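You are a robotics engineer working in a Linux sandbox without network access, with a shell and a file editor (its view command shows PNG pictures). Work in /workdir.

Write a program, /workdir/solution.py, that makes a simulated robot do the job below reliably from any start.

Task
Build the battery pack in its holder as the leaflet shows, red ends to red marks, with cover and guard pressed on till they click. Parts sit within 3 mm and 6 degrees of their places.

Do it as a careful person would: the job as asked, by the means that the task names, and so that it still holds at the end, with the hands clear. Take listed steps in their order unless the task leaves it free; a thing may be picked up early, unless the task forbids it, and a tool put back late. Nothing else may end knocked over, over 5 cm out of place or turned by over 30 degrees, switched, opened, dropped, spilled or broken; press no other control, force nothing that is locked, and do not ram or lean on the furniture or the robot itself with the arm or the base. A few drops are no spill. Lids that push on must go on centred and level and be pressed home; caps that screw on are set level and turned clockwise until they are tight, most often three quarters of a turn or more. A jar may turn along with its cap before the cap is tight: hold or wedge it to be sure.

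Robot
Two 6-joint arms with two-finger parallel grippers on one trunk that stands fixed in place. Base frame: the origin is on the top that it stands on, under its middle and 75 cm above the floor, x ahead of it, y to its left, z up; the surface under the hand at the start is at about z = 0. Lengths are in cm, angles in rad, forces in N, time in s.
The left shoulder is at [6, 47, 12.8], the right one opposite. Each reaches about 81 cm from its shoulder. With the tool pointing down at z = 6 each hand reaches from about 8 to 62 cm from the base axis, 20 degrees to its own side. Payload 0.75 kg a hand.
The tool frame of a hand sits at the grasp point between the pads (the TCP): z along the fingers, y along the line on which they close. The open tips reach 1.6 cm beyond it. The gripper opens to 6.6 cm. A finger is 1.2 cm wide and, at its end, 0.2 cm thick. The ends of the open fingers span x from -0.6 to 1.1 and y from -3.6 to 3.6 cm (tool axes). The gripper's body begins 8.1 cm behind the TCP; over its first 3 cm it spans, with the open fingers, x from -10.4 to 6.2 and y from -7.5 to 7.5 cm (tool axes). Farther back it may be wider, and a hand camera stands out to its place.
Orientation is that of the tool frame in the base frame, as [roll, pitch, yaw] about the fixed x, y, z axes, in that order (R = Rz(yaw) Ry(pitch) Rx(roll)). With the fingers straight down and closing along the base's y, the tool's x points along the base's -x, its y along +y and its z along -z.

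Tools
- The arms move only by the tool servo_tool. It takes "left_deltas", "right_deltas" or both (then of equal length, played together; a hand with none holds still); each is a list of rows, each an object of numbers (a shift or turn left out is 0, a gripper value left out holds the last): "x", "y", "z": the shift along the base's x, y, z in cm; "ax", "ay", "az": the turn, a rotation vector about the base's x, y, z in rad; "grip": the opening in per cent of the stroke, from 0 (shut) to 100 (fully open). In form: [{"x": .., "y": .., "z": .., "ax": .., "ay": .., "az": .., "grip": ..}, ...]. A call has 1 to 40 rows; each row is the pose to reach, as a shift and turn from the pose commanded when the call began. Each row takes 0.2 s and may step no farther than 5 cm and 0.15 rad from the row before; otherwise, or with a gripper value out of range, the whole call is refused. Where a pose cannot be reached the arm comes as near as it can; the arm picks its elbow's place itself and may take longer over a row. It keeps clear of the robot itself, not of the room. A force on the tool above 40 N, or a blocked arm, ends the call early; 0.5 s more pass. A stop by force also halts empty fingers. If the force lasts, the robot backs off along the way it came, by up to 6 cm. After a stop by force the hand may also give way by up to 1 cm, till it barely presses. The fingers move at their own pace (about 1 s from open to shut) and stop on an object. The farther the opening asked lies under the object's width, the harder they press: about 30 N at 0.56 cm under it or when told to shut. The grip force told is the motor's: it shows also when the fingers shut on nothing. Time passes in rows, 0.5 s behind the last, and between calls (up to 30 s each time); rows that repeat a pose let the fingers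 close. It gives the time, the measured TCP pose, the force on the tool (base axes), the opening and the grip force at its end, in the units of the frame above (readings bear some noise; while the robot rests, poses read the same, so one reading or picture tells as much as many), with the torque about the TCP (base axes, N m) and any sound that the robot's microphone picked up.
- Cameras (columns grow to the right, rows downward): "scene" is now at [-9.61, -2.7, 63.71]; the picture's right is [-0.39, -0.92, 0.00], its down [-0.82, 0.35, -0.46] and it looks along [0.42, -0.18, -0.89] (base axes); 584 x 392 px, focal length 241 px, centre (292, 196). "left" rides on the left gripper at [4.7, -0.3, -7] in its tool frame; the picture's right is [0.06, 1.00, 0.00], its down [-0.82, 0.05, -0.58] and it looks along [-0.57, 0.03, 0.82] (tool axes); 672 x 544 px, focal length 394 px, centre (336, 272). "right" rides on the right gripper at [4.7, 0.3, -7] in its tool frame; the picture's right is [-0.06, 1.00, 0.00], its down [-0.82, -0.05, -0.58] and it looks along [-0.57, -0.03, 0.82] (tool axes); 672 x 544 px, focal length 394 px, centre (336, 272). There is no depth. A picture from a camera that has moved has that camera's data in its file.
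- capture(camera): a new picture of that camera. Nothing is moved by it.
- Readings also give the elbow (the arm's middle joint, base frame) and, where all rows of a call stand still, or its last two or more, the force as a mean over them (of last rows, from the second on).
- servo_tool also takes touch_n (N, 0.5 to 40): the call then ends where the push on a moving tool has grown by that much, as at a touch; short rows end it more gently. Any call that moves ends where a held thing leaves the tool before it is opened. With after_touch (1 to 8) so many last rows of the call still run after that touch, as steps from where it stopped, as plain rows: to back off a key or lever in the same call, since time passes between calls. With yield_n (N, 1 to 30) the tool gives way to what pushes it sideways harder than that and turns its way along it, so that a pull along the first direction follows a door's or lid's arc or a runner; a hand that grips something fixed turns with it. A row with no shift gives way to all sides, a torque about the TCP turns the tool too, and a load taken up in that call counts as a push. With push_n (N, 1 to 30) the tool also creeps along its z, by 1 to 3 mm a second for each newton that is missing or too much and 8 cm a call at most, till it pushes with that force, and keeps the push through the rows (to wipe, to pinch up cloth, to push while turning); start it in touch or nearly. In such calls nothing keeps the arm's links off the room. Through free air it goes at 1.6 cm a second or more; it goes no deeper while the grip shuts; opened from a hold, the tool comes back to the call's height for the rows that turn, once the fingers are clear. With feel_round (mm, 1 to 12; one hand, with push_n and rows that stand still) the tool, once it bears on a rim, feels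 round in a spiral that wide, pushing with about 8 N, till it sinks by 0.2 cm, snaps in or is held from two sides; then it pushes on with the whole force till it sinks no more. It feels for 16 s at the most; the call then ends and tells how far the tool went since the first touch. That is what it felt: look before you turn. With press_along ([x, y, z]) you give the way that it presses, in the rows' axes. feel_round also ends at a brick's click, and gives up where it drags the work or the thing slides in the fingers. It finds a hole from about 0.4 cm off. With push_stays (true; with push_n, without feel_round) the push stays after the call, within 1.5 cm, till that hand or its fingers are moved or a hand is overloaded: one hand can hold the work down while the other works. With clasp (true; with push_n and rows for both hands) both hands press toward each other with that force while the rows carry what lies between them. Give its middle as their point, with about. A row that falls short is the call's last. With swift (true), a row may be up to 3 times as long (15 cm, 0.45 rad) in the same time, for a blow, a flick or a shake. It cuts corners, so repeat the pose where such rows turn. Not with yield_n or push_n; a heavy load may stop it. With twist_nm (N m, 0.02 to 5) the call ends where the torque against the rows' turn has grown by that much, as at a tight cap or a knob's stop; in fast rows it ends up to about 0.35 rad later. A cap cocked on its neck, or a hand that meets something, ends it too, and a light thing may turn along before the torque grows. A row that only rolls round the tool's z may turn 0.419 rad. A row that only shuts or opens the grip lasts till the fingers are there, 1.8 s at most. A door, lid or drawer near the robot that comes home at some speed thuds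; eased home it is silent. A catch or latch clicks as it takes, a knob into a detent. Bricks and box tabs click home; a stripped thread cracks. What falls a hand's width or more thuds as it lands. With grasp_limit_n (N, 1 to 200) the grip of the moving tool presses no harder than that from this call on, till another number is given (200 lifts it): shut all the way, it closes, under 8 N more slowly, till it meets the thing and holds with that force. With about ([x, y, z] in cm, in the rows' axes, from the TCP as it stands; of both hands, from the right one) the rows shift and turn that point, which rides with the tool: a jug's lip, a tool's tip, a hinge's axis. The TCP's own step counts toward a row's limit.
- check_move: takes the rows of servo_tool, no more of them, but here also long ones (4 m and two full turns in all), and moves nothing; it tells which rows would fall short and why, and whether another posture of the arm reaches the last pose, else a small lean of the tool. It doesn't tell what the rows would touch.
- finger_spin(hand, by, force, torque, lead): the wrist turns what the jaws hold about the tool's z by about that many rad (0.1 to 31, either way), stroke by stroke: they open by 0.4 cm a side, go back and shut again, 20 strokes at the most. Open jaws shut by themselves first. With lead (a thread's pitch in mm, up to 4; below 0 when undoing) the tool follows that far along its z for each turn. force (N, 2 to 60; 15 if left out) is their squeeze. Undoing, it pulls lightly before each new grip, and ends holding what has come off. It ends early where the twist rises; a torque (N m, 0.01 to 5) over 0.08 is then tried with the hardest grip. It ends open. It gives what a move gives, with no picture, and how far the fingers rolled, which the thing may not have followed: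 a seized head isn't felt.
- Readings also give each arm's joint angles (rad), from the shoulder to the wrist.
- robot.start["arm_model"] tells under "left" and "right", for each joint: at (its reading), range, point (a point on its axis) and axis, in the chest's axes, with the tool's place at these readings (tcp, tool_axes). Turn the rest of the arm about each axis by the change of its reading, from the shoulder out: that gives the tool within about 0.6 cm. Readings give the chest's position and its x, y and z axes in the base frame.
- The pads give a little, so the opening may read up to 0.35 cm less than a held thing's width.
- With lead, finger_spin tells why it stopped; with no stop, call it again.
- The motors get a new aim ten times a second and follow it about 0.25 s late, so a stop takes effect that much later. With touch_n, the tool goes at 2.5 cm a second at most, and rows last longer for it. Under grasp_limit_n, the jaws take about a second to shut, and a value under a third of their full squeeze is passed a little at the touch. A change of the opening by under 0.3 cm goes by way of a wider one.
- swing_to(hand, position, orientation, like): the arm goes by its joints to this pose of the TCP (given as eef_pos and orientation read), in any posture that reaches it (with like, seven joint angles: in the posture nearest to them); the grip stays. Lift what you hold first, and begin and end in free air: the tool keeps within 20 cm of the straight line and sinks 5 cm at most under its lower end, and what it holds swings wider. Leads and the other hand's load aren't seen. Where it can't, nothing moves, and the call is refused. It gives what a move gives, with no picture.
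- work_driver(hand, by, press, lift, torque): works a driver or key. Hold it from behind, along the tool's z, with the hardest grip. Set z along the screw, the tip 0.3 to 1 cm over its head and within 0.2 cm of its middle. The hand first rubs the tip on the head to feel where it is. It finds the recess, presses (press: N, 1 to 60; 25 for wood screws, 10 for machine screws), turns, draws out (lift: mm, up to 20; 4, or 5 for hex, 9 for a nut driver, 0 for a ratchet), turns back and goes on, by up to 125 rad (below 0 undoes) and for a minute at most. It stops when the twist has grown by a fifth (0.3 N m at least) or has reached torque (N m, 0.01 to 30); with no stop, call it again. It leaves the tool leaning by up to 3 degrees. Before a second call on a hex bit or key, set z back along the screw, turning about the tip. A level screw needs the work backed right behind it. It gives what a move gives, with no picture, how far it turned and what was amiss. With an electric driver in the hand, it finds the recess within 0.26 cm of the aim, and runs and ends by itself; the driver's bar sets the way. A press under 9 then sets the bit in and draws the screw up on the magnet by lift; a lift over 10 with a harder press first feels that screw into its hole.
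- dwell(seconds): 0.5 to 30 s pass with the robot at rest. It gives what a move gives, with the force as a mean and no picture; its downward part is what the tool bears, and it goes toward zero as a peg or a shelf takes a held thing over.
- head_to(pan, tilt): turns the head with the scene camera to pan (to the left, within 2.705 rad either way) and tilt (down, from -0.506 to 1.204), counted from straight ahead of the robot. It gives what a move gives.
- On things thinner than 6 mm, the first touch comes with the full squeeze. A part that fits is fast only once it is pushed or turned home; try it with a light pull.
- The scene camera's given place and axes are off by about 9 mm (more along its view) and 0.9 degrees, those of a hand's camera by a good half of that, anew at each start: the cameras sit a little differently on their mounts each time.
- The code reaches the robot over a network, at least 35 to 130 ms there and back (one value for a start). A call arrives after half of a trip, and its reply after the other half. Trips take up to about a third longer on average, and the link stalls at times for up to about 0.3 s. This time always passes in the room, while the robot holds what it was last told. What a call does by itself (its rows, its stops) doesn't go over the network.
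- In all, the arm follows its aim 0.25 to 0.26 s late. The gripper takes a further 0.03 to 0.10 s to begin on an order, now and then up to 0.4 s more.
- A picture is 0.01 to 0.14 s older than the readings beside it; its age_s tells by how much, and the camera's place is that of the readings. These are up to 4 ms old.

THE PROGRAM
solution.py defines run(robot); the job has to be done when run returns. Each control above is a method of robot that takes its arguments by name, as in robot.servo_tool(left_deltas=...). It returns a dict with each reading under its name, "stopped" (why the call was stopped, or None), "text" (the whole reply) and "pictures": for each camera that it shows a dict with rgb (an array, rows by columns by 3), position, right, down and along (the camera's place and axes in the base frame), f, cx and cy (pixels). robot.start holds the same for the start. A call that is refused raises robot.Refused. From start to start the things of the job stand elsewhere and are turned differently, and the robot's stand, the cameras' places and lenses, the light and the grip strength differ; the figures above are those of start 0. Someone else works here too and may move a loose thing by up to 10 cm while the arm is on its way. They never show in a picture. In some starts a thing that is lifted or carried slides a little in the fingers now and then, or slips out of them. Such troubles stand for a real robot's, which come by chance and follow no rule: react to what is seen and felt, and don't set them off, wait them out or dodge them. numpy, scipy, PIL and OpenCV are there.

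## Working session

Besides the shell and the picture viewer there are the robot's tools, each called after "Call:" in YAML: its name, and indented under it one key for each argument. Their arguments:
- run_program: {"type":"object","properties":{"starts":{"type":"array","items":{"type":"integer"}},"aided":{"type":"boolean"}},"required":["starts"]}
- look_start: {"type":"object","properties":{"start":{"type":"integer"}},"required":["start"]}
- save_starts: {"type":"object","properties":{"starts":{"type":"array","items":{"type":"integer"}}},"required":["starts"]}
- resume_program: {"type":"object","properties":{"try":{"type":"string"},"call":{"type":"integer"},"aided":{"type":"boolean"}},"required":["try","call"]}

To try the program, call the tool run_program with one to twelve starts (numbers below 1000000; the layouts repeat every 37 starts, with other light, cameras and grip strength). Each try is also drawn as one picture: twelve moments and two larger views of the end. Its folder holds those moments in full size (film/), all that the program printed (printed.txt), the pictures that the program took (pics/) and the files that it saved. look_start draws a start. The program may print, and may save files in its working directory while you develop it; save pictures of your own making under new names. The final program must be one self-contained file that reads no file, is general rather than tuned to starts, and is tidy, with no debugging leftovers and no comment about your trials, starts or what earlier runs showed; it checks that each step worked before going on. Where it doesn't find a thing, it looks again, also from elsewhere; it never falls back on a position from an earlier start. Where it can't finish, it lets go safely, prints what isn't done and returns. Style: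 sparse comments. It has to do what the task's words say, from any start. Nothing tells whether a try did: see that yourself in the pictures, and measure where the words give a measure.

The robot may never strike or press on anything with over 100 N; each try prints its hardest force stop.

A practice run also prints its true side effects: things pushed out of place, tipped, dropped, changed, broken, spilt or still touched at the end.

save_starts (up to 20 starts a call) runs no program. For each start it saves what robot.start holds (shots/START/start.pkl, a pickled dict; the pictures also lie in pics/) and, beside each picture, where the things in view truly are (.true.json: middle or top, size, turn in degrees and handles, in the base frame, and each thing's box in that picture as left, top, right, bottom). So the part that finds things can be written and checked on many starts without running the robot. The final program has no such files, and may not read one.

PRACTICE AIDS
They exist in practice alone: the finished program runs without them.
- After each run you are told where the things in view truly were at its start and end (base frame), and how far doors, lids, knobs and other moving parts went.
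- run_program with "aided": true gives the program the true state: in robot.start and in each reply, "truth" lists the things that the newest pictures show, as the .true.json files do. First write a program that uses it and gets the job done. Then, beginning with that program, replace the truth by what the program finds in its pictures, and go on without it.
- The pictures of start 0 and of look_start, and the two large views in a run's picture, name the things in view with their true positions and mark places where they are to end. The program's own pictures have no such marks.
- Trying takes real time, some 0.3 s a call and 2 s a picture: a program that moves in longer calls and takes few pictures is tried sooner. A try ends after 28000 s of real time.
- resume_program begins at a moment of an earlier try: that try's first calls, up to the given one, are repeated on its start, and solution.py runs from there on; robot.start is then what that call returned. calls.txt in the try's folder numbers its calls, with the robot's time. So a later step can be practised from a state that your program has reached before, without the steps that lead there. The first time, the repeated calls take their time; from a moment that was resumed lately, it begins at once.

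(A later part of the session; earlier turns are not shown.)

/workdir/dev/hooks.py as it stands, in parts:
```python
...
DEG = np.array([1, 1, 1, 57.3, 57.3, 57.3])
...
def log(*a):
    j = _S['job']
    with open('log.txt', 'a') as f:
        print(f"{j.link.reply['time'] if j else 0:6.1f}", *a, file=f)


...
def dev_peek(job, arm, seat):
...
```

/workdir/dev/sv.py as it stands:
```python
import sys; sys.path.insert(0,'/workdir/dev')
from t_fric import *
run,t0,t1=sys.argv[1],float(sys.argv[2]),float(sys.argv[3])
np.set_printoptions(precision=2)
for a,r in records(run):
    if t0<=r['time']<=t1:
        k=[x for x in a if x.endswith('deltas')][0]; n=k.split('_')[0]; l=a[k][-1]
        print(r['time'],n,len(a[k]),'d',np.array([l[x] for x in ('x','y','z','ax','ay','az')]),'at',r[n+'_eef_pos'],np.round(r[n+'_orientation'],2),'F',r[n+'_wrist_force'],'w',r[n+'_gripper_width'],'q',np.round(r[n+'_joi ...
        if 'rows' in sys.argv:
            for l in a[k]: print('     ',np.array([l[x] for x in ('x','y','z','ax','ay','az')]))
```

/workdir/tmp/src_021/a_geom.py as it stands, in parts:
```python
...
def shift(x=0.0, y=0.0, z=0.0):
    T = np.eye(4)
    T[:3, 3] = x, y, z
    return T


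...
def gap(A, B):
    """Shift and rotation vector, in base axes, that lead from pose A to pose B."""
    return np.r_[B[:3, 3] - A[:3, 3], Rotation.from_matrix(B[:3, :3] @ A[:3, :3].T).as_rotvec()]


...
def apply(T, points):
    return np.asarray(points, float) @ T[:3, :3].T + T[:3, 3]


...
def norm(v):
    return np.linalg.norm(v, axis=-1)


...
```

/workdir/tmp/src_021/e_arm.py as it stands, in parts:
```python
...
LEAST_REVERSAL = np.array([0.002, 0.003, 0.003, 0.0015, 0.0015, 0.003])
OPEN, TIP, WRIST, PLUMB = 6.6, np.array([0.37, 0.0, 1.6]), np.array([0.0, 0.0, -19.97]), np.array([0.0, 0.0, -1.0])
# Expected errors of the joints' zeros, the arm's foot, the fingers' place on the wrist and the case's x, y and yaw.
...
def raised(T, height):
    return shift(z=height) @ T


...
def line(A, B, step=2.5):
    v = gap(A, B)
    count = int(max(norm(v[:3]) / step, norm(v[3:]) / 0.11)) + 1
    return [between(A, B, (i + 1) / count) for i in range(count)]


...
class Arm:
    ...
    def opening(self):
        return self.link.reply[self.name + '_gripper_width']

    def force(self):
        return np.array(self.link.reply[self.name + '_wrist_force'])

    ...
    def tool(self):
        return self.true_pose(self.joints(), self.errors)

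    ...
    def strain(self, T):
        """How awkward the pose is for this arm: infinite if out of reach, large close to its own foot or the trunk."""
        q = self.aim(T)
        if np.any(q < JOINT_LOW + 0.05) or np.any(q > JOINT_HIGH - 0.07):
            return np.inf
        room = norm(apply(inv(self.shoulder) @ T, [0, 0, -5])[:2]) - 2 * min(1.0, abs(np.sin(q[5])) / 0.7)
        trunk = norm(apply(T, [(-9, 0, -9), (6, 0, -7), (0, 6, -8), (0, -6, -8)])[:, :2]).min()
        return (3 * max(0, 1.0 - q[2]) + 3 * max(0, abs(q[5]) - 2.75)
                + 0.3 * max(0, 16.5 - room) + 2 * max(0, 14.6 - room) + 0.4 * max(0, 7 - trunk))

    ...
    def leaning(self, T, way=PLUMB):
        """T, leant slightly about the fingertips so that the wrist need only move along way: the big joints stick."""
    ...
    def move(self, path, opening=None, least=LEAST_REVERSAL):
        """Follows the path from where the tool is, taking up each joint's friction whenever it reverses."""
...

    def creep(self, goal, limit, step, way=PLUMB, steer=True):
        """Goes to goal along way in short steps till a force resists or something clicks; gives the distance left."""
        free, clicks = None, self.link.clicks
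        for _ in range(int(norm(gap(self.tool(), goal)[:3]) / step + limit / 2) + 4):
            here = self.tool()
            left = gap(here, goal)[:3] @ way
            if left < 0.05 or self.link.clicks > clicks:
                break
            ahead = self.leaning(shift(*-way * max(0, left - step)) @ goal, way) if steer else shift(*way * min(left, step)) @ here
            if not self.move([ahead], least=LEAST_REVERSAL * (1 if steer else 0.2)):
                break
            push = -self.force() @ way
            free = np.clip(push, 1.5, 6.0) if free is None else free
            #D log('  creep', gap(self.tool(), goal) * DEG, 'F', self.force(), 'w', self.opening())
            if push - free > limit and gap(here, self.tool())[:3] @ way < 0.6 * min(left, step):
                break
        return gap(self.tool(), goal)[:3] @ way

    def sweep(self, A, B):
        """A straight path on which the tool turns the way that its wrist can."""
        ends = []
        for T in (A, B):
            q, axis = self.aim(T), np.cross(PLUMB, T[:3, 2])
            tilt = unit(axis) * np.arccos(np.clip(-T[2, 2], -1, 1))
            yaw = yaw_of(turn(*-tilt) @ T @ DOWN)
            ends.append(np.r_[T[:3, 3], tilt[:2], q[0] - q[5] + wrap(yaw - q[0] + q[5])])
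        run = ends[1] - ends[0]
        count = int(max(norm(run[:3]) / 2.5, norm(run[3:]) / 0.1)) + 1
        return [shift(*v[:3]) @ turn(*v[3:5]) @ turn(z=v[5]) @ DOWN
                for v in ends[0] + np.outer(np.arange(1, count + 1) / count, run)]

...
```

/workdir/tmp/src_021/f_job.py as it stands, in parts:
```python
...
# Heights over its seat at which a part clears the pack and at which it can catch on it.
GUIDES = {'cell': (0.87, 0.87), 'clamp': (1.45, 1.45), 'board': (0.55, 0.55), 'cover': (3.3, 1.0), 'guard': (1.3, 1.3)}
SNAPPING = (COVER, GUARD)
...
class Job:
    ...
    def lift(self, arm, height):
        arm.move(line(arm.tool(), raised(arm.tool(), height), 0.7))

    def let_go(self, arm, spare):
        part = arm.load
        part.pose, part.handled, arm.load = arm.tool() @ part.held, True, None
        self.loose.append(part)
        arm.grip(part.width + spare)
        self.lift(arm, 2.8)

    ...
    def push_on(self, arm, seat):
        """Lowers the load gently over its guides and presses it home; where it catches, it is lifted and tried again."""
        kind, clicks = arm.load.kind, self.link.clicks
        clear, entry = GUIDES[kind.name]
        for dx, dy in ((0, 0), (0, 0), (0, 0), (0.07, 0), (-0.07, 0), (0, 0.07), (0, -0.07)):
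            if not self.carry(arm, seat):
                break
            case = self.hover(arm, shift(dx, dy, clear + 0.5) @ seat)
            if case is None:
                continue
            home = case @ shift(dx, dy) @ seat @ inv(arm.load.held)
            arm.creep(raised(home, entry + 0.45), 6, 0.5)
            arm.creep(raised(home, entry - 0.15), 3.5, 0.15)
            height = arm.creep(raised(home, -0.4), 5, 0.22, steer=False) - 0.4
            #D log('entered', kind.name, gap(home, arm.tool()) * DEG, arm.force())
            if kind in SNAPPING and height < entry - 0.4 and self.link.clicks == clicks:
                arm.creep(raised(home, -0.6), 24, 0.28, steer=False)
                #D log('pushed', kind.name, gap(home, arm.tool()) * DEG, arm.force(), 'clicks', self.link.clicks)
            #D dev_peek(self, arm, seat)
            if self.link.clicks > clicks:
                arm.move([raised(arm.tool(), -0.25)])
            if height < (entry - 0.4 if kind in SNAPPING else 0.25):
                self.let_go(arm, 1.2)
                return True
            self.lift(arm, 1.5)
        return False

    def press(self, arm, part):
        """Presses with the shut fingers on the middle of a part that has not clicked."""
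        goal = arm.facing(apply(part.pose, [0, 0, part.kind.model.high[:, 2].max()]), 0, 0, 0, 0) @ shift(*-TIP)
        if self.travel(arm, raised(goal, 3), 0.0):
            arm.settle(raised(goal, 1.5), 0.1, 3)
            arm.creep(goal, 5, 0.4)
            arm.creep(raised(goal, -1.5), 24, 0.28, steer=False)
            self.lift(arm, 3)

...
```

```bash
cd /workdir; grep CHECK runs/021_start5[01]/log.txt | cut -c1-260; python3 dev/sv.py 021_start50 476 522 q | cut -c1-220 | awk 'NR<5 || NR>24'; grep -h CHECK runs/02*/log.txt | sed 's/.*(row [0-9]*: //' | cut -c1-60 | sort | uniq -c
```

```text
runs/021_start50/log.txt: 478.6 CHECK 31 right hand would fall short: row 26, 27, 28, 29, 30, 31 (row ... (row 26: the arm is stretched; short by 0.4 cm and 0.035 rad; no clear posture reaches the last pose from here; it does with the tool turned by [0.524
runs/021_start50/log.txt: 478.6 CHECK 32 right hand would fall short: row 31, 32 (row 31: the arm is  ... (row 31: the arm is stretched; short by 1.5 cm and 0.07 rad; no clear posture reaches the last pose from here; it does with the tool turned by [0.524,
runs/021_start50/log.txt: 478.6 CHECK 32 right hand would fall short: row 30, 31, 32 (row 30: the arm ... (row 30: the arm is stretched; short by 0.6 cm and 0.052 rad; no clear posture reaches the last pose from here; it does with the tool turned by [0.524
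runs/021_start50/log.txt: 478.6 CHECK 36 right hand would fall short: row 35, 36 (row 35: the arm is  ... (row 35: the arm is stretched; short by 1.4 cm and 0.035 rad; no clear posture reaches the last pose from here; it does with the tool turned by [0.524
runs/021_start51/log.txt: 513.3 CHECK 40 right hand would fall short: row 39, 40 (row 39: the arm is  ... (row 39: the arm is stretched; short by 0.6 cm and 0.052 rad; no clear posture reaches the last pose from here; it does with the tool turned by [0.262
runs/021_start51/log.txt: 513.3 CHECK 40 right hand would fall short: row 39, 40 (row 39: the arm is  ... (row 39: the arm is stretched; short by 0.6 cm and 0.035 rad; no clear posture reaches the last pose from here; it does with the tool turned by [0.262
runs/021_start51/log.txt: 513.3 CHECK 40 right hand would fall short: row 39, 40 (row 39: the arm is  ... (row 39: the arm is stretched; short by 0.5 cm and 0.017 rad; no clear posture reaches the last pose from here; it does with the tool turned by [0.262
runs/021_start51/log.txt: 513.3 CHECK 40 right hand would fall short: row 39, 40 (row 39: the arm is  ... (row 39: the arm is stretched; short by 0.5 cm and 0.052 rad; no clear posture reaches the last pose from here; it does with the tool turned by [0.262
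477.3 right 4 d [0. 0. 0. 0. 0. 0.] at [37.57, -12.54, 6.0] [ 3.1  -0.17 -2.12] F [-4.0, -4.0, 0.5] w 2.54 q [ 0.83  0.59  1.28  0.01  1.45 -0.2 ] 
478.6 right 4 d [ 0.08  0.09  4.08  0.03 -0.02  0.  ] at [37.55, -12.56, 7.74] [ 3.1  -0.18 -2.12] F [-1.1, 0.0, -4.3] w 2.54 q [ 0.83  0.57  1.24  0.01  1.51 -0.19] 
486.7 right 35 d [-10.62 -10.01   0.36  -0.16  -0.02  -2.56] at [27.06, -22.47, 11.35] [-3.07 -0.07  1.59] F [0.8, 0.6, 2.9] w 2.54 q [ 0.8  -0.04  2.01  0.11  1.17  2.3 ] 
487.9 right 3 d [ 0.17  0.2  -1.    0.11 -0.06 -0.01] at [27.22, -22.19, 9.13] [-3.1  -0.16  1.58] F [4.8, 5.2, -0.5] w 2.54 q [ 0.78 -0.05  2.11  0.17  1.    2.24] 
513.3 right 2 d [-0.01  0.02 -0.08  0.   -0.    0.01] at [27.31, -22.35, 5.87] [-3.11 -0.16  1.59] F [-0.3, -0.6, 2.4] w 4.15 q [0.78 0.01 2.17 0.18 0.88 2.22] 
515.0 right 4 d [0. 0. 0. 0. 0. 0.] at [27.28, -22.34, 5.83] [-3.11 -0.16  1.59] F [-0.6, -2.3, 5.5] w 2.52 q [0.78 0.01 2.17 0.18 0.88 2.22] 
516.4 right 4 d [ 0.24  0.2   3.66  0.02 -0.02  0.  ] at [27.17, -22.44, 8.14] [-3.11 -0.15  1.59] F [0.9, 1.1, -6.6] w 2.52 q [ 0.78 -0.04  2.14  0.17  0.97  2.24] 
520.6 right 17 d [ 0.12 27.26  7.57 -0.03  0.02  0.01] at [27.41, 5.12, 16.56] [-3.1  -0.13  1.6 ] F [-6.5, -14.6, -5.3] w 2.52 q [1.15 0.75 0.64 0.09 1.65 2.7 ] 
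521.5 right 2 d [-0.02 -0.7   2.56  0.04 -0.01 -0.01] at [27.39, 4.89, 17.0] [-3.1  -0.14  1.6 ] F [8.3, 16.3, 3.2] w 2.52 q [1.15 0.73 0.65 0.09 1.65 2.7 ] 
      1 the arm is stretched; short by 0.4 cm and 0.035 rad; no clea
      1 the arm is stretched; short by 0.5 cm and 0.017 rad; no clea
      1 the arm is stretched; short by 0.5 cm and 0.052 rad; no clea
      1 the arm is stretched; short by 0.6 cm and 0.035 rad; no clea
      2 the arm is stretched; short by 0.6 cm and 0.052 rad; no clea
      1 the arm is stretched; short by 1.4 cm and 0.035 rad; no clea
      1 the arm is stretched; short by 1.5 cm and 0.07 rad; no clear
      3 the arm would meet the robot's body; short by 0.4 cm and 0.0
      1 the arm would meet the robot's body; short by 0.7 cm and 0.0
      2 the arm would meet the robot's body; short by 0.8 cm and 0.0
      9 the arm would meet the robot's body; short by 0.9 cm and 0.0
      3 the arm would meet the robot's body; short by 1.0 cm and 0.0
      1 the arm would meet the robot's body; short by 1.2 cm and 0.0
      1 the arm would meet the robot's body; short by 1.3 cm and 0.0
      1 the arm would meet the robot's body; short by 1.4 cm and 0.0
      4 the arm would meet the robot's body; short by 1.5 cm and 0.0
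      1 the arm would meet the robot's body; short by 1.6 cm and 0.0
      3 the arm would meet the robot's body; short by 1.7 cm and 0.0
      1 the arm would meet the robot's body; short by 1.9 cm and 0.0
      6 the arm would meet the robot's body; short by 2.5 cm and 0.0
```

```bash
cd /workdir; python3 - <<'E'
p='src/e_arm.py'; s=open(p).read()
s=s.replace("return (3 * max(0, 1.0 - q[2]) + 3 * max(0, abs(q[5]) - 2.75)","return (3 * max(0, 1.0 - q[2]) + 10 * max(0, 0.82 - q[2]) + 3 * max(0, abs(q[5]) - 2.75)")
a=s.index("    def creep("); b=s.index("    def sweep(")
s=s[:a]+'''    def creep(self, goal, limit, step, way=PLUMB, steer=True):
        """Goes to goal along way in short steps till a force resists or something clicks; gives the distance left."""
        clicks = self.link.clicks
        for _ in range(int(norm(gap(self.tool(), goal)[:3]) / step + limit / 2) + 4):
            here = self.tool()
            left = gap(here, goal)[:3] @ way
            if left < 0.05 or self.link.clicks > clicks:
                break
            ahead = self.leaning(shift(*-way * max(0, left - step)) @ goal, way) if steer else shift(*way * min(left, step)) @ here
            if not self.move([ahead], least=LEAST_REVERSAL * (1 if steer else 0.2)):
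                break
            stalled = gap(here, self.tool())[:3] @ way < 0.6 * min(left, step)
            #D log('  creep', gap(self.tool(), goal) * DEG, 'F', self.force(), 'w', self.opening())
            if -self.force() @ way - FRICTION > limit + 4 * (not stalled):
                break
        return gap(self.tool(), goal)[:3] @ way

    def thread(self, goal):
        """Goes down to goal till something resists, taking each step only once the fingertips are well in line."""
        for attempt in range(16):
            off = apply(goal, TIP) - apply(self.tool(), TIP)
            #D log('  thread', off, 'F', self.force())
            if off[2] > -0.05 or attempt and self.force()[2] > FRICTION + 3.5:
                break
            if norm(off[:2]) > 0.06 + 0.004 * attempt:
                self.move([self.leaning(raised(goal, -off[2] - 0.02))])
            else:
                self.move([raised(self.tool(), -0.2)], least=0.2 * LEAST_REVERSAL)

'''+s[b:]
s=s.replace("OPEN, TIP, WRIST, PLUMB = 6.6,","FRICTION = 2.8\nOPEN, TIP, WRIST, PLUMB = 6.6,")
open(p,'w').write(s)
p='src/f_job.py'; s=open(p).read()
old=s[s.index("            arm.creep(raised(home, entry + 0.45), 6, 0.5)"):s.index("            self.lift(arm, 1.5)\n        return False")]
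new='''            arm.creep(raised(home, entry + 0.35), 6, 0.5)
            arm.thread(raised(home, entry - 0.25))
            height = arm.creep(raised(home, -0.4), 4.5, 0.22, steer=False) - 0.4
            entered = height < (0.45 if kind in SNAPPING else 0.25) and norm(gap(home, arm.tool())[:2]) < 0.35
            #D log('entered', kind.name, gap(home, arm.tool()) * DEG, arm.force())
            if kind in SNAPPING and entered and self.link.clicks == clicks:
                arm.creep(raised(home, -0.6), 22, 0.28, steer=False)
                #D log('pushed', kind.name, gap(home, arm.tool()) * DEG, arm.force(), 'clicks', self.link.clicks)
            #D dev_peek(self, arm, seat)
            if self.link.clicks > clicks:
                arm.move([raised(arm.tool(), -0.25)])
            if entered or self.link.clicks > clicks:
                self.let_go(arm, 1.2)
                return True
'''
s=s.replace(old,new).replace("'guard': (1.3, 1.3)}","'guard': (1.3, 1.2)}").replace("raised(goal, -1.5), 24, 0.28","raised(goal, -1.5), 22, 0.28")
open(p,'w').write(s)
E
grep -h "entered clamp\|entered board" runs/02*/log.txt | awk '{gsub(/[][]/,""); print $3, sqrt($4*$4+$5*$5), $6}' | sort -k2 -n | tail -4
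grep -h "level" runs/02*/log.txt | awk '{print $3,$4}' | sort | awk '{if($1!=p)print; p=$1}'; grep -c "level" runs/02*/log.txt | tr '\n' ' ' | sed 's/runs\///g;s/\/log.txt//g'
```

```text
clamp 0.156525 -0.05
clamp 0.170294 -0.06
clamp 0.230217 -0.04
clamp 0.262488 -0.06
board q=0.75
cell q=0.69
clamp q=0.82
020_start41:7 020_start42:7 020_start44:7 020_start47:7 020_start53:7 020_start55:7 020_start62:7 020_start69:7 021_start37:7 021_start39:7 021_start40:7 021_start45:7 021_start46:7 021_start48:8 021_start49:7 021_start50:7 021_start51:7 021_start54:7 021_start56:7 021_start57:8 
```

```bash
cd /workdir && ls && ls src dev runs | head -120 && wc -l src/*.py
```

```text
dev
pics
runs
shots
solution.py
src
start0
tmp
dev:
armfit.py
armfit2.py
armfit3.py
ba.py
ba_case.py
ba_case2.py
ba_parts.py
base0.py
build.py
col.py
env.py
ev.sh
fing.py
fing2.py
hooks.py
kin0.py
lay.py
mont.py
odd.py
old_b_vision.py
sv.py
t1.py
t_cand.py
t_cfit.py
t_cfit2.py
t_col.py
t_cov4.py
t_cover.py
t_cover2.py
t_cover3.py
t_fric.py
t_fz.py
t_gfit.py
t_guard.py
t_gz.py
t_insp.py
t_leaf.py
t_leaf2.py
t_lin.py
t_spot.py
t_stick.py
t_tab.py
t_tau.py
x_feel.py

runs:
002_start1
004_start0
005_start1
006_start1
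007_start2
008_start0
009_start27
010_start1
011_start1
012_start1
013_start1
014_start1
015_start1
015_start27
016_start27
017_start1
017_start38
018_start1
018_start15
018_start32
019_start43
019_start52
019_start60
019_start73
020_start41
020_start42
020_start44
020_start47
020_start53
020_start55
020_start62
020_start69
021_start37
021_start39
021_start40
021_start45
021_start46
021_start48
021_start49
021_start50
021_start51
021_start54
021_start56
021_start57

src:
a_geom.py
b_models.py
c_vision.py
d_parts.py
e_arm.py
f_job.py
   76 src/a_geom.py
   94 src/b_models.py
  250 src/c_vision.py
   57 src/d_parts.py
  334 src/e_arm.py
  605 src/f_job.py
 1416 total
```

```bash
cd /workdir && cat src/e_arm.py
```

```text
# ---------------------------------------------------------------- arms

DOWN = turn(y=PI)
JOINT_LOW = np.array([-3.054, -1.815, 0.6, -3.054, 0.25, -3.054])
JOINT_HIGH = np.array([3.054, 1.221, 3.106, 3.054, 2.199, 3.054])
LEAST_REVERSAL = np.array([0.002, 0.003, 0.003, 0.0015, 0.0015, 0.003])
FRICTION = 2.8
OPEN, TIP, WRIST, PLUMB = 6.6, np.array([0.37, 0.0, 1.6]), np.array([0.0, 0.0, -19.97]), np.array([0.0, 0.0, -1.0])
# Expected errors of the joints' zeros, the arm's foot, the fingers' place on the wrist and the case's x, y and yaw.
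ERROR_SIGMA = np.r_[0.015, 0.015, 0.015, 0.05, 0.03, 0.03, [0.3] * 3, [0.009] * 3, [0.08] * 3, [0.004] * 3, 3.0, 3.0, 0.1]


class Trouble(Exception):
    pass


class Dropped(Exception):
    pass


def joints_to_pose(q):
    return (turn(z=q[0]) @ turn(y=q[1]) @ shift(6, 0, 30) @ turn(y=q[2]) @ shift(z=30)
            @ turn(z=q[3]) @ turn(y=q[4]) @ turn(z=q[5]) @ shift(*-WRIST))


def pose_to_joints(T):
    """Joint angles for a tool pose in the shoulder's frame; out of reach, the elbow comes out straight."""
    wrist, upper, offset = apply(T, WRIST), np.hypot(6, 30), np.arctan2(6, 30)
    d, waist, slope = norm(wrist), np.arctan2(wrist[1], wrist[0]), np.arctan2(norm(wrist[:2]), wrist[2])
    first = slope - np.arccos(np.clip((upper ** 2 + d * d - 900) / (2 * upper * d), -1, 1))
    second = slope + np.arccos(np.clip((900 + d * d - upper ** 2) / (60 * d), -1, 1))
    M = inv(turn(z=waist) @ turn(y=second)) @ T
    return np.array([waist, first - offset, second - first + offset,
                     np.arctan2(M[1, 2], M[0, 2]), np.arccos(np.clip(M[2, 2], -1, 1)), np.arctan2(M[2, 1], -M[2, 0])])


def between(A, B, share):
    return moved(A, gap(A, B) * share)


def raised(T, height):
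    return shift(z=height) @ T


def pivoted(angle):
    """A turn about the line between the fingertips."""
    return shift(*TIP) @ turn(y=angle) @ shift(*-TIP)


def line(A, B, step=2.5):
    v = gap(A, B)
    count = int(max(norm(v[:3]) / step, norm(v[3:]) / 0.11)) + 1
    return [between(A, B, (i + 1) / count) for i in range(count)]


def rows_to(start, targets, most_turn, opening=None):
    """Rows for up to 40 of the targets, as far as they stay within most_turn of start."""
    grip = {} if opening is None else {'grip': float(np.clip(opening / OPEN * 100, 0, 100))}
    rows, last = [], np.zeros(3)
    for T in targets[:40]:
        v = gap(start, T)
        last = min((v[3:], v[3:] - 2 * PI * unit(v[3:])), key=lambda w: norm(w - last))
        if norm(last) > most_turn:
            break
        rows.append(dict(zip(('x', 'y', 'z', 'ax', 'ay', 'az'), map(float, np.r_[v[:3], last])), **grip))
    return rows


def hand_points(opening):
    """Points on the outside of the fingers, the gripper's body and its camera, in the tool frame."""
    h = np.array([0, 0.8, 1.6, 2.6, 4, 6, 8])
    fingers = [np.column_stack([x, side * np.minimum(opening / 2 + 0.2 + 0.44 * h, 7.5), 1.6 - h])
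               for x in (-0.12 - 0.37 * h, 0.37 - 0.08 * h, 0.86 + 0.2 * h) for side in (-1, 1)]
    body = [(x, side * y, z) for side in (-1, 1)
            for x, y, z in ((-10.4, 3, -8.1), (-5, 7.5, -8.1), (3, 7.5, -8.1), (7.5, 2.2, -6.5), (3.5, 2.2, -6))]
    return np.vstack(fingers + [body])


class Link:
    """The robot with its latest readings, and a count of the clicks heard."""

    def __init__(self, robot):
        self.robot, self.reply, self.clicks = robot, robot.start, 0

    def listen(self, reply):
        self.clicks += any(sound in reply['text'] for sound in ('snap', 'click'))
        return reply

    def servo(self, **arguments):
        self.reply = self.listen(self.robot.servo_tool(**arguments))
        #D dev_servo(self, arguments)
        #D if self.reply['stopped'] or any(w in self.reply['text'].lower() for w in ('sound','click','thud','hear')): log('REPLY', self.reply['stopped'], [l for l in self.reply['text'].split('\n') if any(w in l.lower() for w in ('sound','click','thud','hear'))])
        return self.reply['stopped']

    def picture(self, camera):
        return self.listen(self.robot.capture(camera=camera))['pictures'][camera]


class Arm:
    """One arm. Poses are true ones: the readings corrected by what its camera has shown of the case."""

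    def __init__(self, link, name):
        self.link, self.name = link, name
        self.shoulder = shift(6, 47 if name == 'left' else -47, 12.8)
        self.home = self.shoulder @ shift(19, 0, 2) @ DOWN
        self.errors, self.sightings, self.case_guess = np.zeros(len(ERROR_SIGMA)), [], np.eye(4)
        self.slack, self.load = np.zeros(6), None
        view = View(link.reply['pictures'][name])
        self.table, self.finger_views = None, []
        self.mount = self.told_mount = inv(self.reading()) @ view.pose
        self.fit_fingers(view)

    def reading(self):
        T = shift(*self.link.reply[self.name + '_eef_pos'])
        T[:3, :3] = Rotation.from_euler('xyz', self.link.reply[self.name + '_orientation']).as_matrix()
        return T

    def opening(self):
        return self.link.reply[self.name + '_gripper_width']

    def force(self):
        return np.array(self.link.reply[self.name + '_wrist_force'])

    def joints(self):
        return pose_to_joints(inv(self.shoulder) @ self.reading())

    def true_pose(self, q, e):
        return self.shoulder @ to_pose(e[6:12]) @ joints_to_pose(q + e[:6]) @ to_pose(e[12:18])

    def tool(self):
        return self.true_pose(self.joints(), self.errors)

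    def case(self, e=None):
        return self.case_guess @ flat(*(self.errors if e is None else e)[18:])

    def aim(self, T):
        """The joint readings at which the tool is at T."""
        e = self.errors
        return pose_to_joints(inv(self.shoulder @ to_pose(e[6:12])) @ T @ inv(to_pose(e[12:18]))) - e[:6]

    def fit_fingers(self, view):
        """Finds where the camera really sits on the hand from the fingers' outlines."""
        self.finger_views.append((view, self.opening()))
        prior, fits = inv(self.told_mount), []
        for T in [inv(self.mount)] + [shift(z=z) @ prior for z in (-0.8, 0.8)]:
            for reach in (45, 30, 18, 9, 4, 2.5):
                edges = [FingerEdges(v, T, opening, reach) for v, opening in self.finger_views]
                T, _ = adjust(edges, T, prior, spread(0.5, 0.5, 0.5, 0.004, 0.004, 0.004), reach)
            fits.append((sum((e.weight * (np.abs(e.misses(T)) < 0.7)).sum() for e in edges), T))
        self.mount = inv(max(fits, key=lambda f: f[0])[1])
        #D log(self.name, 'fingers', [int(f[0]) for f in fits], 'of', 140 * len(edges), to_vector(prior @ self.mount) * DEG)

    def look(self):
        view = View(self.link.picture(self.name), self.table)
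        if self.table is None:
            self.table = view.table
        if self.load is None and len(self.finger_views) < 5:
            self.fit_fingers(copy.deepcopy(view))
        view.pose = self.tool() @ self.mount
        hide_fingers(view, inv(self.mount), self.opening())
        #D dev_view(self, view)
        return view

    def calibrate(self, view, found):
        """Takes in a sighting of the case and moves the view to where the camera then is."""
        scatter = np.linalg.inv(0.3 * found.told + 1e-3 * np.eye(6)) + np.linalg.inv(spread(*[0.05] * 3, *[0.003] * 3))
        self.sightings.append((self.joints(), inv(found.pose) @ view.pose, np.linalg.cholesky(np.linalg.inv(scatter)).T))
        recent = self.sightings[:4] + self.sightings[4:][-8:]

        def misses(e):
            return np.concatenate([e / ERROR_SIGMA] + [
                trust @ to_vector(seen @ inv(self.true_pose(q, e) @ self.mount) @ self.case(e)) for q, seen, trust in recent])

        for _ in range(3 if len(recent) < 5 else 1):
            miss = misses(self.errors)
            slope = np.column_stack([misses(self.errors + 1e-6 * d) - miss for d in np.eye(len(ERROR_SIGMA))]) * 1e6
            self.errors = self.errors - np.linalg.lstsq(slope, miss, rcond=None)[0]
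        view.pose = self.tool() @ self.mount
        #D log('  calib', self.name, 'chi', round(norm(misses(self.errors)), 1), 'local', to_vector(inv(self.case()) @ view.pose @ inv(self.sightings[-1][1])) * DEG, *(['dq', self.errors[:6] * 57.3, 'case', self.case()[:2, 3]] if len(recent) < 5 else []))
        return view.pose @ inv(self.sightings[-1][1])

    def strain(self, T):
        """How awkward the pose is for this arm: infinite if out of reach, large close to its own foot or the trunk."""
        q = self.aim(T)
        if np.any(q < JOINT_LOW + 0.05) or np.any(q > JOINT_HIGH - 0.07):
            return np.inf
        room = norm(apply(inv(self.shoulder) @ T, [0, 0, -5])[:2]) - 2 * min(1.0, abs(np.sin(q[5])) / 0.7)
        trunk = norm(apply(T, [(-9, 0, -9), (6, 0, -7), (0, 6, -8), (0, -6, -8)])[:, :2]).min()
        return (3 * max(0, 1.0 - q[2]) + 10 * max(0, 0.82 - q[2]) + 3 * max(0, abs(q[5]) - 2.75)
                + 0.3 * max(0, 16.5 - room) + 2 * max(0, 14.6 - room) + 0.4 * max(0, 7 - trunk))

    def can(self, path):
        """Whether the robot finds the path in reach and clear of itself."""
        picks = np.unique(np.linspace(0, len(path) - 1, 40).round().astype(int))
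        rows = rows_to(self.reading(), [self.shoulder @ joints_to_pose(self.aim(path[i])) for i in picks], 5.2)
        try:
            text = self.link.robot.check_move(**{self.name + '_deltas': rows})['text']
        except self.link.robot.Refused as refusal:
            #D log('CHECK refused', refusal)
            return False
        #D if 'fall short' in text: log('CHECK', len(rows), text[:60], '...', text[text.find('('):][:150])
        return 'fall short' not in text

    def leaning(self, T, way=PLUMB):
        """T, leant slightly about the fingertips so that the wrist need only move along way: the big joints stick."""
        tips, wrist = apply(T, [TIP, WRIST])
        aside = apply(self.tool(), WRIST) - wrist
        aside -= (aside @ way) * way
        if norm(aside) > 0.35:
            return T
        return shift(*tips) @ turn(*np.cross(wrist - tips, aside) / norm(wrist - tips) ** 2) @ shift(*-tips) @ T

    def servo(self, rows):
        """Plays the rows; gives whether they ran to their end."""
        stopped = self.link.servo(**{self.name + '_deltas': rows})
        if stopped:
            self.slack = np.zeros(6)
        if self.load is not None and self.opening() < self.load.width - 0.6:
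            raise Dropped
        return not stopped

    def move(self, path, opening=None, least=LEAST_REVERSAL):
        """Follows the path from where the tool is, taking up each joint's friction whenever it reverses."""
        start, turned, slack, targets = self.reading(), self.joints(), self.slack, []
        play = np.array([3, 8 + 0.19 * norm(start[:2, 3] - self.shoulder[:2, 3]), 4.5, 2, 2.5, 2.5]) / 1000
        for T in path:
            q = self.aim(T)
            turns = np.abs(q - turned) > least
            slack = np.where(turns, np.sign(q - turned), slack)
            turned = np.where(turns | ((q - turned) * slack >= 0), q, turned)
            targets += line(targets[-1] if targets else start, self.shoulder @ joints_to_pose(turned + play * (slack - self.slack)), 4.8)
        self.slack = slack
        targets.append(targets[-1])
        while targets:
            rows = rows_to(start, targets, 2.9, opening)
            if not self.servo(rows):
                return False
            start, targets = targets[len(rows) - 1], targets[len(rows):]
        return True

    def grip(self, opening):
        self.servo(rows_to(DOWN, [DOWN] * 4, 1, opening))

    def unbend(self):
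        """Lifts the hand by the shoulder and turns the joints back from their limits."""
        q = self.joints()
        run = np.clip(q - [0, 0.2, 0, 0, 0, 0], JOINT_LOW + 0.25, JOINT_HIGH - 0.25) - q
        self.move([self.true_pose(q + share * run, self.errors) for share in np.linspace(0.2, 1, 5)])

    def settle(self, T, within, tries, way=PLUMB):
        """Corrects the tool toward T; along way it may stay a little off."""
        for _ in range(tries):
            along = gap(T, self.tool())[:3] @ way
            goal = self.leaning(shift(*way * along * (abs(along) < 0.25)) @ T, way)
            v = gap(self.tool(), goal)
            if norm(v[:3]) < within and norm(v[3:]) < 0.006 + 0.05 * within:
                break
            self.move(line(self.tool(), goal))
        #D if within < 0.2: log('  settle', _, gap(self.tool(), T) * DEG)

    def creep(self, goal, limit, step, way=PLUMB, steer=True):
        """Goes to goal along way in short steps till a force resists or something clicks; gives the distance left."""
        clicks = self.link.clicks
        for _ in range(int(norm(gap(self.tool(), goal)[:3]) / step + limit / 2) + 4):
            here = self.tool()
            left = gap(here, goal)[:3] @ way
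            if left < 0.05 or self.link.clicks > clicks:
                break
            ahead = self.leaning(shift(*-way * max(0, left - step)) @ goal, way) if steer else shift(*way * min(left, step)) @ here
            if not self.move([ahead], least=LEAST_REVERSAL * (1 if steer else 0.2)):
                break
            stalled = gap(here, self.tool())[:3] @ way < 0.6 * min(left, step)
            #D log('  creep', gap(self.tool(), goal) * DEG, 'F', self.force(), 'w', self.opening())
            if -self.force() @ way - FRICTION > limit + 4 * (not stalled):
                break
        return gap(self.tool(), goal)[:3] @ way

    def thread(self, goal):
        """Goes down to goal till something resists, taking each step only once the fingertips are well in line."""
        for attempt in range(16):
            off = apply(goal, TIP) - apply(self.tool(), TIP)
            #D log('  thread', off, 'F', self.force())
            if off[2] > -0.05 or attempt and self.force()[2] > FRICTION + 3.5:
                break
            if norm(off[:2]) > 0.06 + 0.004 * attempt:
                self.move([self.leaning(raised(goal, -off[2] - 0.02))])
            else:
                self.move([raised(self.tool(), -0.2)], least=0.2 * LEAST_REVERSAL)

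    def sweep(self, A, B):
        """A straight path on which the tool turns the way that its wrist can."""
        ends = []
        for T in (A, B):
            q, axis = self.aim(T), np.cross(PLUMB, T[:3, 2])
            tilt = unit(axis) * np.arccos(np.clip(-T[2, 2], -1, 1))
            yaw = yaw_of(turn(*-tilt) @ T @ DOWN)
            ends.append(np.r_[T[:3, 3], tilt[:2], q[0] - q[5] + wrap(yaw - q[0] + q[5])])
        run = ends[1] - ends[0]
        count = int(max(norm(run[:3]) / 2.5, norm(run[3:]) / 0.1)) + 1
        return [shift(*v[:3]) @ turn(*v[3:5]) @ turn(z=v[5]) @ DOWN
                for v in ends[0] + np.outer(np.arange(1, count + 1) / count, run)]

    def facing(self, point, spin, back, aside, far):
        """The tool pointing at a point from far away, leant back toward the shoulder and aside, and spun about itself."""
        waist = np.arctan2(*(point[:2] - self.shoulder[:2, 3])[::-1])
        return shift(*point) @ turn(z=waist) @ turn(aside, -back) @ turn(z=spin) @ DOWN @ shift(z=-far)

    def lowest(self, T, swing=0.0):
        """Height of the lowest point of the hand and its load, which may swing this far between the pads."""
        points = [apply(T, hand_points(OPEN if self.load is None else self.opening()))]
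        if self.load is not None:
            points += [apply(T @ pivoted(a) @ self.load.held, self.load.kind.model.corners) for a in (-swing, swing)]
        return np.vstack(points)[:, 2].min()

    def above(self, T, floor):
        """T raised till hand and load are over floor, and drawn in or out as far as the reach demands."""
        high = raised(T, max(0.0, floor - self.lowest(T, 0.4)))
        out = unit((T[:3, 3] - self.shoulder[:3, 3]) * [1, 1, 0])
        return min((shift(*(out * d)) @ high for d in (0, -1, -2, -3, -4.5, 1.5, 3)),
                   key=lambda U: self.strain(U) + 0.7 * norm(U[:3, 3] - high[:3, 3]))

    def routes(self, start, goal, floor):
        """Paths to goal that cross above floor: the straight one, and some by way of open places."""
        A, B = self.above(start, floor), self.above(goal, floor)
        across = self.sweep(A, B)
        yield line(start, A) + across + line(B, goal)
        for (x, y), share in itertools.product(((22, 20), (18, 32), (26, 8)), (0.5, 0.0, 1.0)):
            via = across[int(share * (len(across) - 1))].copy()
            q = self.aim(via)
            via[:2, 3] = x, y * np.sign(self.shoulder[1, 3])
            via = moved(via, np.r_[0, 0, 0, 0, 0, self.aim(via)[0] - q[0]])
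            yield line(start, A) + self.sweep(A, via) + self.sweep(via, B) + line(B, goal)
```

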